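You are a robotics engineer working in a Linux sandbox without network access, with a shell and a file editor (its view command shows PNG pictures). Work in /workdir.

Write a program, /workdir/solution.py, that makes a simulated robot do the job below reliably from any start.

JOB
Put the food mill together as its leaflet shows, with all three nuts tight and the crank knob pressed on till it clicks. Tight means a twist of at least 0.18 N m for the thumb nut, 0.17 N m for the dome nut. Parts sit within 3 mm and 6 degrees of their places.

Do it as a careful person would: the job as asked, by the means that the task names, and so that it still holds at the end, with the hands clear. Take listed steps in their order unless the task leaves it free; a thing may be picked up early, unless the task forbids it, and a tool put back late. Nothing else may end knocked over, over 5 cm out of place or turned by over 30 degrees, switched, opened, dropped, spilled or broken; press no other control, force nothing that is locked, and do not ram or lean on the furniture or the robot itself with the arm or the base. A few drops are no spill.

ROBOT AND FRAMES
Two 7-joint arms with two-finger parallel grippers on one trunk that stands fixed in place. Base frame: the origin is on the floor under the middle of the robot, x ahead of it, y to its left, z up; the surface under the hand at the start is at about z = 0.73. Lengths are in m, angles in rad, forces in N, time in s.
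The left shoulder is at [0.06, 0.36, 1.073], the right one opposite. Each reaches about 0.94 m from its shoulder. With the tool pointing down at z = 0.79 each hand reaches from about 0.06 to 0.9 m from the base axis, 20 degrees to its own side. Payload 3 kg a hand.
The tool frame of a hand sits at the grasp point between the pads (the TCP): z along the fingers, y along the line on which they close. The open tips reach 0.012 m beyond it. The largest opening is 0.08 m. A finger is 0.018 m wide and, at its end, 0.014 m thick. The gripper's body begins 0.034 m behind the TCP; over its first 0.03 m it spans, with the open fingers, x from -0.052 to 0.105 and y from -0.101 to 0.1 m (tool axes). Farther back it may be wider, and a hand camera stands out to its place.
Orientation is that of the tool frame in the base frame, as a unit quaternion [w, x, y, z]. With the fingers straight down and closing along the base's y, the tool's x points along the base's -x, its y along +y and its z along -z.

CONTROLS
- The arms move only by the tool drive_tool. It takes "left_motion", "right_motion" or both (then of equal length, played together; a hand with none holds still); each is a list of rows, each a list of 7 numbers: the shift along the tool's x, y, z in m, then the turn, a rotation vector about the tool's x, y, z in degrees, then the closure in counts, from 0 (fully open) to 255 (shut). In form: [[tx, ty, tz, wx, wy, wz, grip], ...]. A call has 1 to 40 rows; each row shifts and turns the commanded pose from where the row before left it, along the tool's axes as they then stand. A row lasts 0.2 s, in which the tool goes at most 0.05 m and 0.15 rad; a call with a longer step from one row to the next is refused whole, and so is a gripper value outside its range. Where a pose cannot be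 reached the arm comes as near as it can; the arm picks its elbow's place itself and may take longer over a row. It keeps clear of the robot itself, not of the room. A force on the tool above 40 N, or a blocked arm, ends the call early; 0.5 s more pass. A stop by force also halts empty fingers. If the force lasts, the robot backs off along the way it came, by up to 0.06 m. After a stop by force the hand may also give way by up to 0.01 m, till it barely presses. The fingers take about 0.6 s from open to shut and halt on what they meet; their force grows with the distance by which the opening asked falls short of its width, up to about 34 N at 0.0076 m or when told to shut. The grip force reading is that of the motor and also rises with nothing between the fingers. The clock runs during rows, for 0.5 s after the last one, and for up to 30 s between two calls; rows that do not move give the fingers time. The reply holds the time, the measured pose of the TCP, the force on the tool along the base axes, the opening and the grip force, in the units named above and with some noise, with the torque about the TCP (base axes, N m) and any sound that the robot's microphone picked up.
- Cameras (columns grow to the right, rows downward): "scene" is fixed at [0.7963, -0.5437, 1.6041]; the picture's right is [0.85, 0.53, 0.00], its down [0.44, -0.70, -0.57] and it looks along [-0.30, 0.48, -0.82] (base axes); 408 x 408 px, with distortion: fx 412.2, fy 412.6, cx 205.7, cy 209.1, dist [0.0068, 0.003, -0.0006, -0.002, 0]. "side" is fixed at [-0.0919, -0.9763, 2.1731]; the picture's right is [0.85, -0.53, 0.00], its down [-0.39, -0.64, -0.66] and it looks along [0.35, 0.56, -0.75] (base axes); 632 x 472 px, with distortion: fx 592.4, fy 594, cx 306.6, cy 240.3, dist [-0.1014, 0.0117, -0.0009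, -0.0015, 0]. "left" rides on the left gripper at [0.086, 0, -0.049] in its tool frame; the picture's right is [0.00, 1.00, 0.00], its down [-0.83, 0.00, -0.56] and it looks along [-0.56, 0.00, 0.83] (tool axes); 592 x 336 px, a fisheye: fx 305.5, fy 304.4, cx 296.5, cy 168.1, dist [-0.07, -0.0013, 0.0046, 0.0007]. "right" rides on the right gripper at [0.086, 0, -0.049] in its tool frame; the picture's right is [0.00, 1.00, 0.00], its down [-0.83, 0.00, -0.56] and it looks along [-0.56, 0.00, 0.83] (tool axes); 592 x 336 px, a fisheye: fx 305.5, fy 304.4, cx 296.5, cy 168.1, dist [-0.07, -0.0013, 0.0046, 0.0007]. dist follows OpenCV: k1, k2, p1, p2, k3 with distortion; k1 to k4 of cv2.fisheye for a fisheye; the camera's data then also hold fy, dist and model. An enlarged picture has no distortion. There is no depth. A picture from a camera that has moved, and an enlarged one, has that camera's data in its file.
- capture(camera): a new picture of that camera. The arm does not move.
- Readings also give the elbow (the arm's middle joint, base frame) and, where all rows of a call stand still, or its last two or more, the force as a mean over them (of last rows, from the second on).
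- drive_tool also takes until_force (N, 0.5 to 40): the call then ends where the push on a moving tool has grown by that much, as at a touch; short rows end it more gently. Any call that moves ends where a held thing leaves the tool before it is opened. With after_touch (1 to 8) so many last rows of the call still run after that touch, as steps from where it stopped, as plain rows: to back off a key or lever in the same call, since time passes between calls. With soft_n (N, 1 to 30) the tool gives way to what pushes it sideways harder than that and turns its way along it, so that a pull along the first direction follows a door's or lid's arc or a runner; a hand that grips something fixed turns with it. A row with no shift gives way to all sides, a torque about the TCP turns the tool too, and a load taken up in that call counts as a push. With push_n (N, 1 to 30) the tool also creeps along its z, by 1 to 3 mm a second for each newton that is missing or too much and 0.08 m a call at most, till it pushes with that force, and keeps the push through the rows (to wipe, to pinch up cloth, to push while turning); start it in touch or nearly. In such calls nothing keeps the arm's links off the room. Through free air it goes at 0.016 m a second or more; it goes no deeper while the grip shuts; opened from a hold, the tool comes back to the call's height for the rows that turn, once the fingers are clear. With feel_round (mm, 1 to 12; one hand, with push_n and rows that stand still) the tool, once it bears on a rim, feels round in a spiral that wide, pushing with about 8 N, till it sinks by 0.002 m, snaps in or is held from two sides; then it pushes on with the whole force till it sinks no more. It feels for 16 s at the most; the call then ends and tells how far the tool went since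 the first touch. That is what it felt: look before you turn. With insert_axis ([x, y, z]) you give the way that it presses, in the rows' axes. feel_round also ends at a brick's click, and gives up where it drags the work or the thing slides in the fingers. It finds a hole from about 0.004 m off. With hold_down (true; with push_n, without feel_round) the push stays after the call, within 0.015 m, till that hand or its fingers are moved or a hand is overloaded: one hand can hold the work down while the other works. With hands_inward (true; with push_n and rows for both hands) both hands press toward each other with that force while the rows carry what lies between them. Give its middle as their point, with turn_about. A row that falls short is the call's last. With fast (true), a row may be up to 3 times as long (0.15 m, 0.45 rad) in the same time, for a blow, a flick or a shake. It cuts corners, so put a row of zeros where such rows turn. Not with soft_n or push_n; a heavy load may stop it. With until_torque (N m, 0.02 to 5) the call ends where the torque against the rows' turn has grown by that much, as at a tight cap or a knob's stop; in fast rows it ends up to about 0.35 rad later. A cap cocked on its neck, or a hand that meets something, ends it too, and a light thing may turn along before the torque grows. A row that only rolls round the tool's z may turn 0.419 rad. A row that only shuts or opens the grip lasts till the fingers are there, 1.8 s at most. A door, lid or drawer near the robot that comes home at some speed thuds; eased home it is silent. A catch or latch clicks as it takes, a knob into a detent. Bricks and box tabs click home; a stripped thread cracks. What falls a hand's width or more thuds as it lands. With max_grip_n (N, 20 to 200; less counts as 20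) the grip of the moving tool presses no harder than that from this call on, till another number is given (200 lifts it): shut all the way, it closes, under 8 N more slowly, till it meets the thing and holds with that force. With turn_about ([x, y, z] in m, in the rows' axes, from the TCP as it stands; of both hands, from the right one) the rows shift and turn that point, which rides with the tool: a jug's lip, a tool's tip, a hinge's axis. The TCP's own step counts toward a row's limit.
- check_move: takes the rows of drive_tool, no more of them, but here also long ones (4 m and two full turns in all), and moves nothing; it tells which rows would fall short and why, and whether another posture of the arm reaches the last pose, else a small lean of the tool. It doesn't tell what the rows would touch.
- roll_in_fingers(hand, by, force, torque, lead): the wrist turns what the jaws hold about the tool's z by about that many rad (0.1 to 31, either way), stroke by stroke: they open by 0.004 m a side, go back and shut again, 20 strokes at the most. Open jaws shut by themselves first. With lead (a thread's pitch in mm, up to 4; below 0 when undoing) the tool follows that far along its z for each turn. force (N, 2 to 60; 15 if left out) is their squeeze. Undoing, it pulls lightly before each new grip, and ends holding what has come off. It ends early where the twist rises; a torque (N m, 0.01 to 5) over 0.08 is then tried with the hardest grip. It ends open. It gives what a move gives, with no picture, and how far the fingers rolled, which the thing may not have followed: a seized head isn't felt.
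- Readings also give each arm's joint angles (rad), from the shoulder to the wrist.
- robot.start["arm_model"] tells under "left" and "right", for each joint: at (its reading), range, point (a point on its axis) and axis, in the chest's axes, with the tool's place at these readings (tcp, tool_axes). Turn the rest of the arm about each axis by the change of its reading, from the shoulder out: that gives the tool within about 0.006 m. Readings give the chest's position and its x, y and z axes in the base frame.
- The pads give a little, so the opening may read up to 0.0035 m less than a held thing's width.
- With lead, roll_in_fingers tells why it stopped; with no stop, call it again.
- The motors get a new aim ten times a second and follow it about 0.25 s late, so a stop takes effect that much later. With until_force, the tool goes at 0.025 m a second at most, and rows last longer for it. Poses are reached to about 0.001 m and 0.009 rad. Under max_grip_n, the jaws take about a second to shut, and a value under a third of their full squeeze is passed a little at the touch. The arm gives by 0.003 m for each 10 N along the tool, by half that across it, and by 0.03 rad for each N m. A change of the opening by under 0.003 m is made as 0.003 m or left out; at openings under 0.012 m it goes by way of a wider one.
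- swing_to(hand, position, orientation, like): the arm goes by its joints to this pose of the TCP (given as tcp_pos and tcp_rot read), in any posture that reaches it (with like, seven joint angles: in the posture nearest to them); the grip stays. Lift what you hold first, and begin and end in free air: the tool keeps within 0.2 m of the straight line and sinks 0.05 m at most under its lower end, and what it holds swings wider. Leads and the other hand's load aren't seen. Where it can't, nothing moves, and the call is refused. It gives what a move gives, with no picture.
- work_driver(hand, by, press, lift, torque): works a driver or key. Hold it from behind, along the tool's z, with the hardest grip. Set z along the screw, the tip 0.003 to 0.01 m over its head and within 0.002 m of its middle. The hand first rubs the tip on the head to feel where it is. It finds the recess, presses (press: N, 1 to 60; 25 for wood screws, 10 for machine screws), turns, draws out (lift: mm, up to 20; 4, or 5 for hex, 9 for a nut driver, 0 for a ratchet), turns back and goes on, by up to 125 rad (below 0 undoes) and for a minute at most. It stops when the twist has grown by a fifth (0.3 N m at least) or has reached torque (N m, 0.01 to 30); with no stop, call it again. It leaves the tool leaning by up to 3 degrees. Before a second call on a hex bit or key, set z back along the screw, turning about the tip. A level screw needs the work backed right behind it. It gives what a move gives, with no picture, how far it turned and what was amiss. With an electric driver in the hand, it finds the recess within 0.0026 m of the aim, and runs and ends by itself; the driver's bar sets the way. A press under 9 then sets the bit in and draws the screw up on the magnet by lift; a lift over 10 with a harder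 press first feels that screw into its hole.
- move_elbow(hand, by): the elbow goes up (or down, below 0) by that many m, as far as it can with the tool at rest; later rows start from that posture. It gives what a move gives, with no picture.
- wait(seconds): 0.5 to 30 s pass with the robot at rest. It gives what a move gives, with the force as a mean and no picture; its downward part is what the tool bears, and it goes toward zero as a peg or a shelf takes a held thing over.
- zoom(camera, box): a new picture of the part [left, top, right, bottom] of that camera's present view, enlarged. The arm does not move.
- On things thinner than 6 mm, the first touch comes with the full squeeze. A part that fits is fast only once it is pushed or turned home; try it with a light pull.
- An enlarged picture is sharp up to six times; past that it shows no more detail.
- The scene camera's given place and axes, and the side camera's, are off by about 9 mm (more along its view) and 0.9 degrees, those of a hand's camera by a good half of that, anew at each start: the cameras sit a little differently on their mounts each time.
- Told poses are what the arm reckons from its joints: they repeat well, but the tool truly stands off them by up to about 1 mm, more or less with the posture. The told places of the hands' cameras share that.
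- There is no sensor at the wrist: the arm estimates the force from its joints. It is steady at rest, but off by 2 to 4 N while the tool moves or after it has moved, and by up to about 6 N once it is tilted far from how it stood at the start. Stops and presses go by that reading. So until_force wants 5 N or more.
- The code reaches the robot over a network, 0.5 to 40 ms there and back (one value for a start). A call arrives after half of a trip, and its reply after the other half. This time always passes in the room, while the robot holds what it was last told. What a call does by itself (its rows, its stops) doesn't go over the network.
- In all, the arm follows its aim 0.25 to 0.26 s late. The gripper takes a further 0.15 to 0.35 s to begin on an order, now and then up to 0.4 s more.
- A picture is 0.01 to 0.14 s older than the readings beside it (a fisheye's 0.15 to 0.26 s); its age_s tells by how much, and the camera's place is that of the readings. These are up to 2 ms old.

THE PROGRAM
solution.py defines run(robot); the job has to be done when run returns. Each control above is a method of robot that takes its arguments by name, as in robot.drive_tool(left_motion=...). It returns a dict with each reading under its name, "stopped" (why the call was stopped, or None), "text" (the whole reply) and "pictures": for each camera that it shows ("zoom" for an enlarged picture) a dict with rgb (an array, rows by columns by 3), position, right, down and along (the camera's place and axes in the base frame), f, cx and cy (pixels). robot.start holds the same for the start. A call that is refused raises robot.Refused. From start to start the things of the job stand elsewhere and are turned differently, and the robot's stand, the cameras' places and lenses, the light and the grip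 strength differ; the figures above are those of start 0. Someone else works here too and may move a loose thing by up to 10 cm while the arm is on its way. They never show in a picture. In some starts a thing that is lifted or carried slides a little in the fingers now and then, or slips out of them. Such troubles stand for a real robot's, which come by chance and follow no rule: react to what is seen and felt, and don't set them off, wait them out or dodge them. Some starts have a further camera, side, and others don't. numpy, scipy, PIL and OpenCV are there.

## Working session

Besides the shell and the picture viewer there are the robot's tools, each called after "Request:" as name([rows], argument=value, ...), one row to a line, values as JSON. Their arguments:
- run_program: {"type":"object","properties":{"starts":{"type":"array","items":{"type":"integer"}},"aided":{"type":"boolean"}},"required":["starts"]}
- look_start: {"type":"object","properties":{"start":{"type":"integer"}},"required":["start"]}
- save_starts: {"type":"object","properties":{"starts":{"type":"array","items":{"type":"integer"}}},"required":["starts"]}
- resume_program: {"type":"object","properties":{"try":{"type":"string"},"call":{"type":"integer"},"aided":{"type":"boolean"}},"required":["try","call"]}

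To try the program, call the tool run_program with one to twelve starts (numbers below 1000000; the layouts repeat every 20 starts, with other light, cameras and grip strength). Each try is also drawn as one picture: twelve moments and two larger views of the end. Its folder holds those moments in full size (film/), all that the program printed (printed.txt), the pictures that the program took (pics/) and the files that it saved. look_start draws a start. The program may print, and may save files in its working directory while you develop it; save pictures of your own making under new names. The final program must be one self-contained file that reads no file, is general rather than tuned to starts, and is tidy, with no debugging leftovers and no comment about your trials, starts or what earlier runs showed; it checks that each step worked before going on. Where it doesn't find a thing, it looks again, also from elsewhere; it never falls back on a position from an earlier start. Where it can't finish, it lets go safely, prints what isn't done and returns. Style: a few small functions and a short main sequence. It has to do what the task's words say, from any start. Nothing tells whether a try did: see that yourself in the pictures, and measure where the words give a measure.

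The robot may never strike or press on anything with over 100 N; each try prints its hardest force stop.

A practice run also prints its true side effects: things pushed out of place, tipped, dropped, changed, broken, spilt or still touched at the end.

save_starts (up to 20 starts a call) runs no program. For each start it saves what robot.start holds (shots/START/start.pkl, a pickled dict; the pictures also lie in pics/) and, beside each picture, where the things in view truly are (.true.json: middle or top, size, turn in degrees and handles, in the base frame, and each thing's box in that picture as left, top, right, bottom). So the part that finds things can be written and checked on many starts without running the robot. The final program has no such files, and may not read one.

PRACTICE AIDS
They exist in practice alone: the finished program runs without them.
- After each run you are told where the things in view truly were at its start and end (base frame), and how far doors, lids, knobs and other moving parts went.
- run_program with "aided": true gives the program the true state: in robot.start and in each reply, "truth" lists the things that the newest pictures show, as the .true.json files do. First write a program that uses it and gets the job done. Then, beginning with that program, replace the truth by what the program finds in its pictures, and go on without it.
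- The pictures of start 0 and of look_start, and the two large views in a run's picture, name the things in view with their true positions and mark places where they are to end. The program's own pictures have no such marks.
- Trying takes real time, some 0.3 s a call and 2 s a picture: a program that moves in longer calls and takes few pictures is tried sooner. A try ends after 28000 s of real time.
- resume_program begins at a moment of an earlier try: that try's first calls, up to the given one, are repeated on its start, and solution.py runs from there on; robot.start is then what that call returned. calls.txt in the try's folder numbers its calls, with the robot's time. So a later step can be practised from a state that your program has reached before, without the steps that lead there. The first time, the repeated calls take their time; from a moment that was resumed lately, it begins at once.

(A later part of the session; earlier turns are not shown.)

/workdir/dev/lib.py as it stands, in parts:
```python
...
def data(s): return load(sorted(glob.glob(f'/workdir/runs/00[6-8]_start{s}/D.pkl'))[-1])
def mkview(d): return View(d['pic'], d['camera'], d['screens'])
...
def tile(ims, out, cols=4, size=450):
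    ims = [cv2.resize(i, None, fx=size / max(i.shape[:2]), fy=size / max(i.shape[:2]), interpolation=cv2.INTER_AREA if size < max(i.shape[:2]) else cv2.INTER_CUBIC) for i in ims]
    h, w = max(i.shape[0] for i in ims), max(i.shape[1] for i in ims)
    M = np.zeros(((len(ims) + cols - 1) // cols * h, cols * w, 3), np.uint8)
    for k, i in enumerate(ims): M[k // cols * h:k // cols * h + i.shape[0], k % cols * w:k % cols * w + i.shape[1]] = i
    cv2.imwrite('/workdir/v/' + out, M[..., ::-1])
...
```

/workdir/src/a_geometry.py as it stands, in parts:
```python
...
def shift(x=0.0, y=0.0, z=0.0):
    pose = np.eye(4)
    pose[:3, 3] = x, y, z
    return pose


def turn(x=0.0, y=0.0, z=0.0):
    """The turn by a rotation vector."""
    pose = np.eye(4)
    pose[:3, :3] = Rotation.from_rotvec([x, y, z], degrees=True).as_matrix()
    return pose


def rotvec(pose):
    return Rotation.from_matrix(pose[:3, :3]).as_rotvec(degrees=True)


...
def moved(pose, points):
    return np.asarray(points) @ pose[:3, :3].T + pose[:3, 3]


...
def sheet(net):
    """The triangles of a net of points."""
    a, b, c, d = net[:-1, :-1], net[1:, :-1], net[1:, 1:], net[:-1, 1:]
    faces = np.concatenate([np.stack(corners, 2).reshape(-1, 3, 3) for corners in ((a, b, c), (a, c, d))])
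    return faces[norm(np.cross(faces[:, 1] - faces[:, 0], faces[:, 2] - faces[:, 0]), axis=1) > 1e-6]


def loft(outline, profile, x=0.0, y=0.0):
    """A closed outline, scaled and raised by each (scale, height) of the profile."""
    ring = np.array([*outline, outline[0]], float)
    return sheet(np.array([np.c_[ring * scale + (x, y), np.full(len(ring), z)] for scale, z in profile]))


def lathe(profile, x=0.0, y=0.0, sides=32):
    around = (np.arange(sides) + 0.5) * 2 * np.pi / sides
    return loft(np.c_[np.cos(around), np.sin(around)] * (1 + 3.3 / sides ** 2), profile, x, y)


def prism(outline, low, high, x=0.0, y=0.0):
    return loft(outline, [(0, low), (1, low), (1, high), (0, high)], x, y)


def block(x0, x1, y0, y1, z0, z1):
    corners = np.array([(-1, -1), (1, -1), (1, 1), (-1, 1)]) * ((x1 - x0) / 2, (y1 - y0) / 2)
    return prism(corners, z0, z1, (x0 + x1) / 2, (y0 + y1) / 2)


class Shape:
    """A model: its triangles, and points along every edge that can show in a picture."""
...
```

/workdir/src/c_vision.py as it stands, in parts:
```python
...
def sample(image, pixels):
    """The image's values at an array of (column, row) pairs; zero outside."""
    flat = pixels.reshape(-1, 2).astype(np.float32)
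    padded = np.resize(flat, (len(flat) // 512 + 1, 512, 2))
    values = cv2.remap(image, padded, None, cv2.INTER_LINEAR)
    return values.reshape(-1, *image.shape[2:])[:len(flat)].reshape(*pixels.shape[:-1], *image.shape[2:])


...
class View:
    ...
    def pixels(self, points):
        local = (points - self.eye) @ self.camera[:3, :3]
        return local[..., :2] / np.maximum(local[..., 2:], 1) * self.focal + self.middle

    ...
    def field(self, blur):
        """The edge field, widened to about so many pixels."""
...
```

View /workdir/v/a.png

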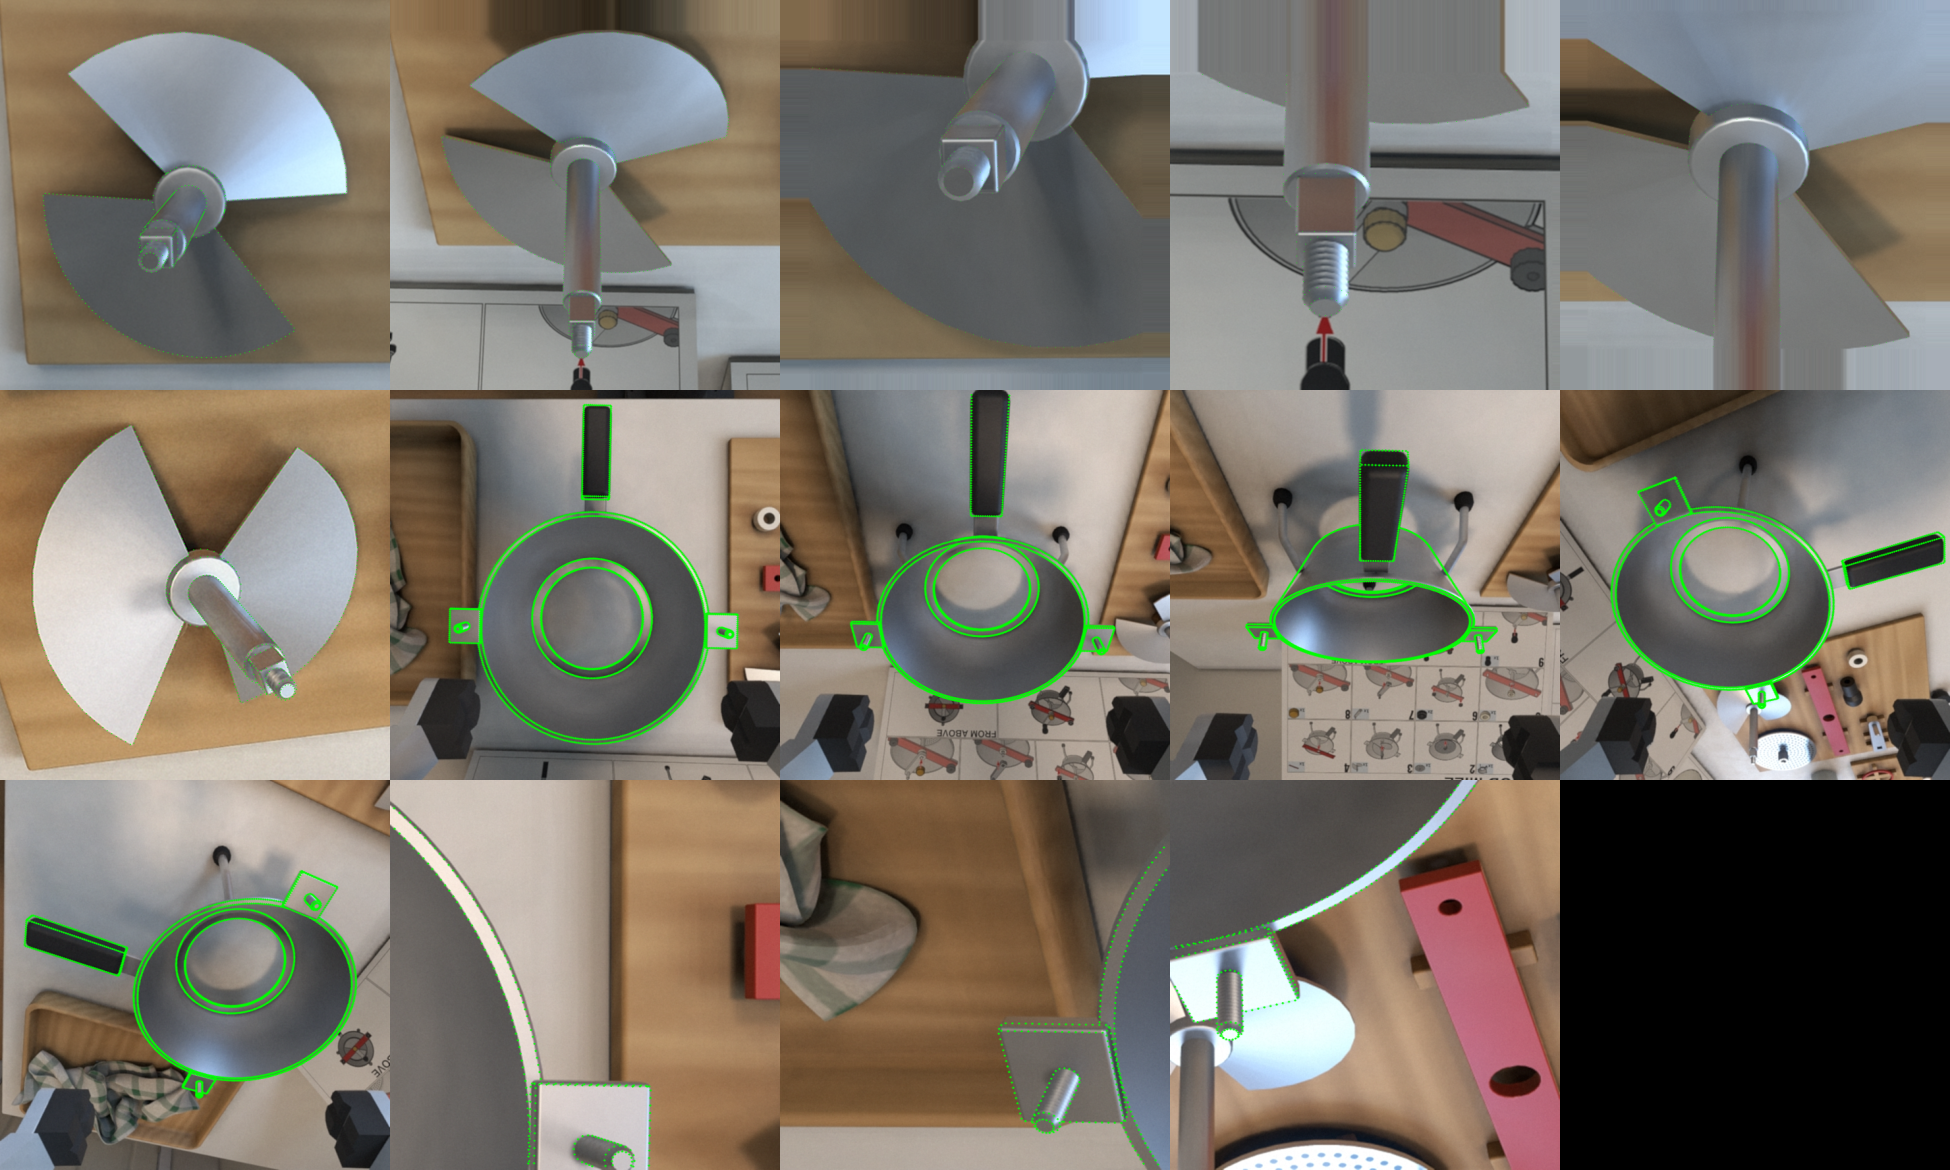

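```bash
cd /workdir; cat > src/b_parts.py <<'E'
# ---------------------------------------------------------------- the parts of the mill

def pin(radius, low, high, x=0.0, y=0.0):
    return lathe([(radius, low), (radius, high - 1.1), (radius - 1, high), (0, high)], x, y, 16)


def blade(start):
    return sheet(np.array([[moved(turn(z=start + 130.5 * part), point)
                            for point in ((12, 0, -31), (55.9, 0, 29.5 * part - 47.2))]
                           for part in np.linspace(0, 1, 25)]))


def crank_outline():
    corners = [(38.8, 2.6), (-38.5, 5.3), (-38.5, -5.3), (38.8, -2.6)]
    return [moved(shift(*corner) @ turn(z=90 * k + step), (5.6, 0, 0))[:2]
            for k, corner in enumerate(corners) for step in np.linspace(0, 90, 5)]


def leaning(*tilts, step=20):
    """Orientations of a round part with its axis at those tilts."""
    return [turn(z=way) @ turn(y=tilt) for tilt in tilts
            for way in np.linspace(0, 360, max(1, round(360 / step * np.sin(np.radians(tilt)))), endpoint=False)]


def spun(step, span=360, tilts=(0,)):
    """Orientations of a part that is not round."""
    return [turn(*rotvec(lean @ turn(z=-np.degrees(np.arctan2(-lean[0, 1], lean[1, 1]))))) @ turn(z=yaw)
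            for lean in leaning(*tilts, step=15) for yaw in np.arange(0, span, step)]


SQUARE = [(1, 1), (-1, 1), (-1, -1), (1, -1)]
LUGS = [block(-13.3, 13.3, side * 100.6 - 11.9, side * 100.6 + 11.9, 120, 123) for side in (-1, 1)]
STUDS = [pin(2.95, 123, 139, y=side * 100) for side in (-1, 1)]
HOPPER = Shape(lathe([(51.7, 46), (51.7, 48.3), (60.9, 48.3), (88.7, 120), (91.9, 120), (63.3, 46), (51.7, 46)], sides=64),
               block(-178.5, -105.5, -11, 11, 105.4, 115.2), *LUGS, *STUDS, spacing=3)
DISC = Shape(lathe([(0, -2.5), (59.9, -2.5), (59.9, 0), (0, 0)], sides=64),
             lathe([(8.8, 0), (8.8, 15.9), (4.8, 15.9), (3.5, 14.7), (3.5, 2)]))
ROTOR = Shape(blade(0.5), blade(180.5), block(-3.9, 3.9, -3.9, 3.9, 36, 45.9), pin(2.95, 45.9, 55),
              lathe([(0, -50), (3.2, -50), (3.2, -35), (12.3, -35), (12.3, -26.3), (6, -26.3), (6, 36), (0, 36)]))
BAR = Shape(block(-112.7, 112.7, -13.7, 13.7, -5.9, 0),
            *[lathe([(radius, -5.9), (radius, 0)], x) for radius, x in ((3.8, -100), (9.45, 0), (3.8, 100))], spacing=3)
BUSH = Shape(lathe([(6.4, 7.5), (12.45, 7.5), (12.45, -0.9), (8, -0.9), (8, -7.3), (6.4, -7.3), (6.4, 7.5)]))
THUMB_NUT = Shape(lathe([(3.3, 7.5), (12.7, 7.5), (12.7, -3.4), (7, -3.4), (7, -7.4), (3.3, -7.4), (3.3, 7.5)]))
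CRANK = Shape(prism(crank_outline(), -9.9, 0), loft(SQUARE, [(4.27, -9.9), (4.27, 0)], -33), pin(4, 0, 20, 34.8))
DOME_NUT = Shape(lathe([(3.3, 2), (3.3, -8.5), (12.1, -8.5), (12.1, 2.2), (11.2, 2.3), (9.4, 5.6), (5.6, 7.6), (0, 8.4)]))
KNOB = Shape(lathe([(0, -1), (4.25, -1), (4.25, -21), (10.9, -21), (10.9, -0.5), (13.9, 7.2), (13.8, 16),
                    (12.6, 18.5), (9.4, 20.6), (0, 20.6)]))
TABLE, BOARD = 730.0, 740.0


E
cd dev; cat > s1.py <<'E'
from lib import *
def survey_views(s):
    D=data(s); return [mkview(D[f's{h}{k}']) for h in 'rl' for k in range(4)],D
X0,Y0,CELL,NX,NY=180,-520,2.,360,540
def homog(view,z):
    K=np.array([[view.focal,0,view.middle[0]],[0,view.focal,view.middle[1]],[0,0,1]]); R=view.camera[:3,:3].T
    return K@R@np.array([[0,CELL,X0-view.eye[0]],[CELL,0,Y0-view.eye[1]],[0,0,z-view.eye[2]]])
def flat(view,image,z): return cv2.warpPerspective(image,homog(view,z),(NY,NX),flags=cv2.INTER_LINEAR|cv2.WARP_INVERSE_MAP)
def free_mask(view):
    m=np.ones(view.rgb.shape[:2],np.float32); m[:3]=m[-3:]=m[:,:3]=m[:,-3:]=0
    for tri in view.pixels(view.screens[0][:72]).clip(-5000,5000): cv2.fillConvexPoly(m,tri.astype(np.int32),0)
    return cv2.erode(m,np.ones((9,9)))
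def cloud(views):
    heights=np.r_[728:790:3,791:1005:5]
    prep=[]
    for v in views:
        im=cv2.GaussianBlur(np.log(v.rgb.astype('f4').mean(2)+15),(0,0),1.2); d=im-cv2.GaussianBlur(im,(0,0),3.5)
        d=d/np.sqrt(cv2.GaussianBlur(d*d,(0,0),3)+0.015**2); m=free_mask(v)
        prep.append(np.dstack([d*m,d*d*m,m]))
    vol=[]
    for z in heights:
        t=sum(flat(v,p,z) for v,p in zip(views,prep)); n=t[...,2]
        sc=(t[...,0]**2-t[...,1])/np.maximum(n*(n-1),12)
        vol.append(cv2.GaussianBlur(sc,(0,0),1.5))
    vol=np.array(vol)
    best=[np.max([cv2.warpPerspective(sc,homog(v,z),(592,592)) for sc,z in zip(vol,heights)],0) for v in views]
    k,i,j=np.nonzero(vol>.25); P=np.c_[X0+CELL*i,Y0+CELL*j,heights[k]]; sc=vol[k,i,j]
    riv=np.array([sample(b,v.pixels(P)) for b,v in zip(best,views)])
    ok=((riv>0)&(sc>.9*riv)).sum(0)>=.75*(riv>0).sum(0)
    return P[ok],sc[ok]
if __name__=='__main__':
    ims=[]
    for s in (4,10,19):
        V,D=survey_views(s); t=time.time(); P,sc=cloud(V); print(len(P),time.time()-t)
        H=np.zeros((NX,NY)); o=np.argsort(P[:,2]); H[((P[o,0]-X0)/CELL).astype(int),((P[o,1]-Y0)/CELL).astype(int)]=P[o,2]
        im=cv2.applyColorMap((np.sqrt((H-725).clip(0,280)/280)*255).astype('u1'),cv2.COLORMAP_TURBO)[...,::-1]*(H>0)[...,None]
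        A=np.array([np.where(flat(v,free_mask(v),740)[...,None]>.9,flat(v,v.rgb.astype('f4'),740),np.nan) for v in V])
        ims+=[np.nan_to_num(np.nanmedian(A,0)).astype('u1'),im.astype('u1')]
    tile(ims,'a.png',2,900)
E
python3 s1.py 2>&1 | grep -v -i warn
```

```text
  ims+=[np.nan_to_num(np.nanmedian(A,0)).astype('u1'),im.astype('u1')]
82327 2.5256235599517822
81815 2.3637137413024902
92952 2.204540967941284
```

View /workdir/v/a.png

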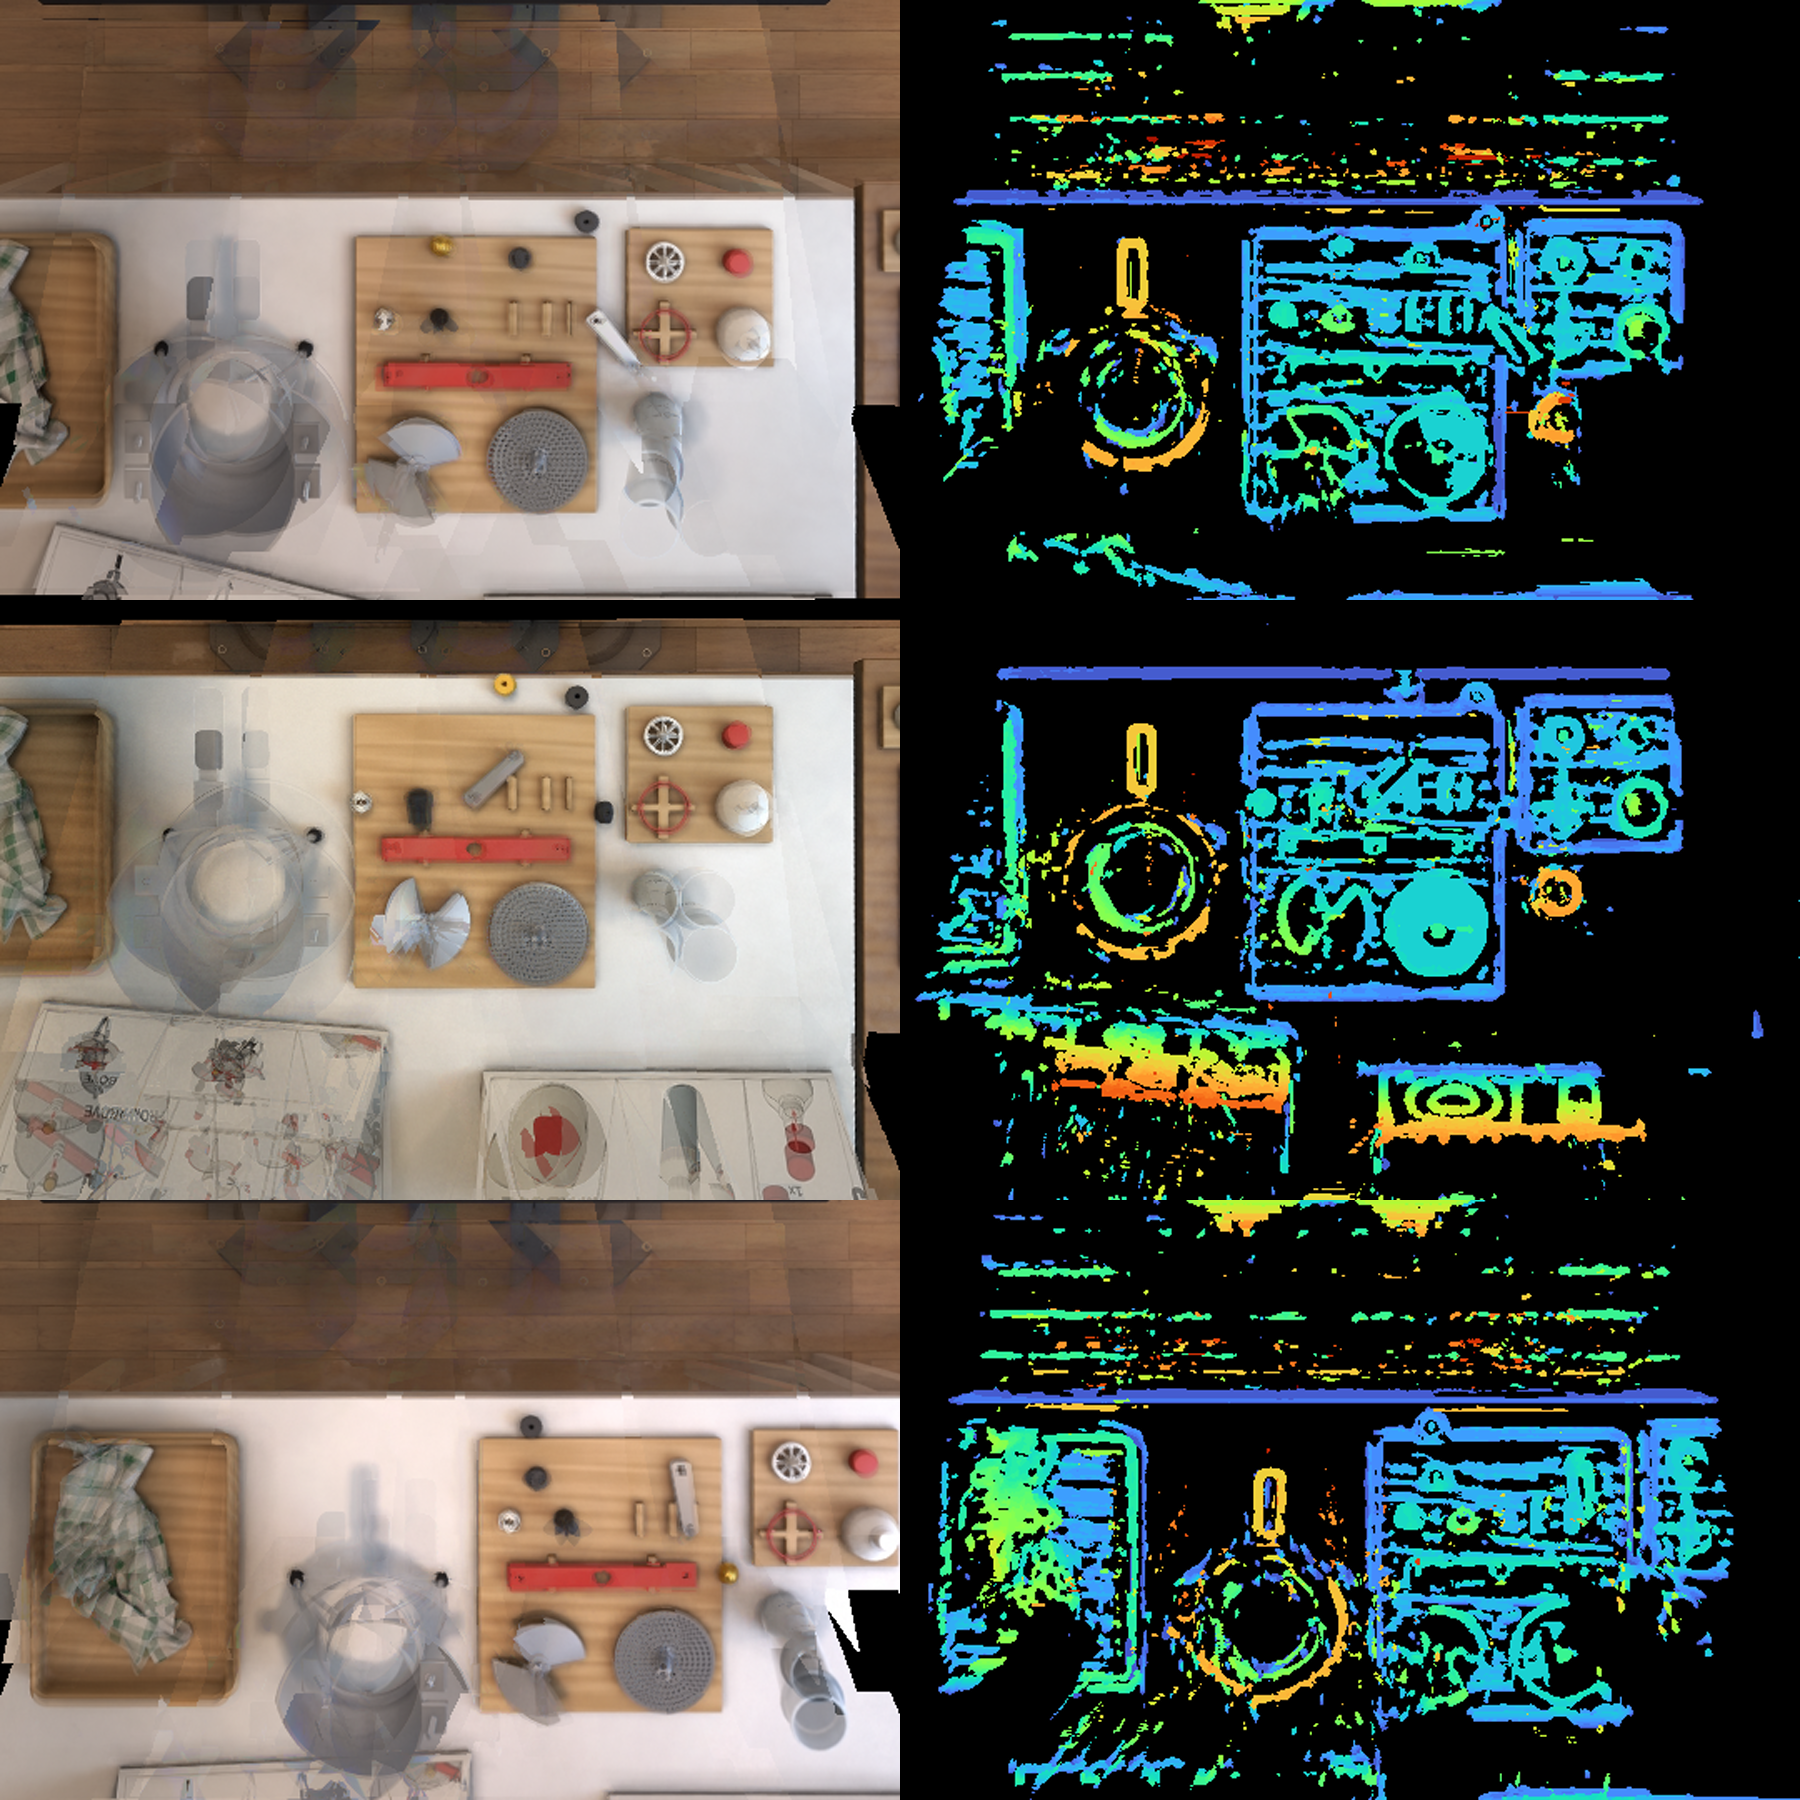

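```bash
cd /workdir/dev; cat > s2.py <<'E'
from s1 import *
heights=np.r_[730:790:3,791:1005:5]
def volume(views):
    prep=[]
    for v in views:
        m=free_mask(v); prep.append(np.dstack([v.field(1.9)*m[...,None],m]))
    vol=[]
    for z in heights:
        t=sum(flat(v,p,z) for v,p in zip(views,prep)); vol.append(t[...,:2]/np.maximum(t[...,2:],4))
    return np.array(vol)
def cloud(views,vol):
    mag=np.array([cv2.GaussianBlur(np.hypot(*p.transpose(2,0,1)),(0,0),.8) for p in vol])
    best=[np.max([cv2.warpPerspective(sc,homog(v,z),(592,592)) for sc,z in zip(mag,heights)],0) for v in views]
    k,i,j=np.nonzero(mag>.3); P=np.c_[X0+CELL*i,Y0+CELL*j,heights[k]]; sc=mag[k,i,j]
    riv=np.array([sample(b,v.pixels(P)) for b,v in zip(best,views)])
    ok=((riv>0)&(sc>.93*riv)).sum(0)>=.7*(riv>0).sum(0)
    return P[ok],sc[ok]
def hmap(P):
    H=np.zeros((NX,NY)); o=np.argsort(P[:,2]); H[((P[o,0]-X0)/CELL).astype(int),((P[o,1]-Y0)/CELL).astype(int)]=P[o,2]
    return (cv2.applyColorMap((np.sqrt((H-725).clip(0,280)/280)*255).astype('u1'),cv2.COLORMAP_TURBO)[...,::-1]*(H>0)[...,None]).astype('u1')
if __name__=='__main__':
    ims=[]
    for s in (4,10,19):
        V,D=survey_views(s); t=time.time(); vol=volume(V); P,sc=cloud(V,vol); print(len(P),time.time()-t)
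        m=np.hypot(vol[2:13,...,0],vol[2:13,...,1]).max(0)
        ims+=[np.dstack([(m*255).clip(0,255).astype('u1')]*3),hmap(P)]
    tile(ims,'a.png',2,900)
E
python3 s2.py 2>&1 | grep -v -i warn
```

```text
206871 2.845959186553955
206452 2.723263740539551
201530 2.920942544937134
```

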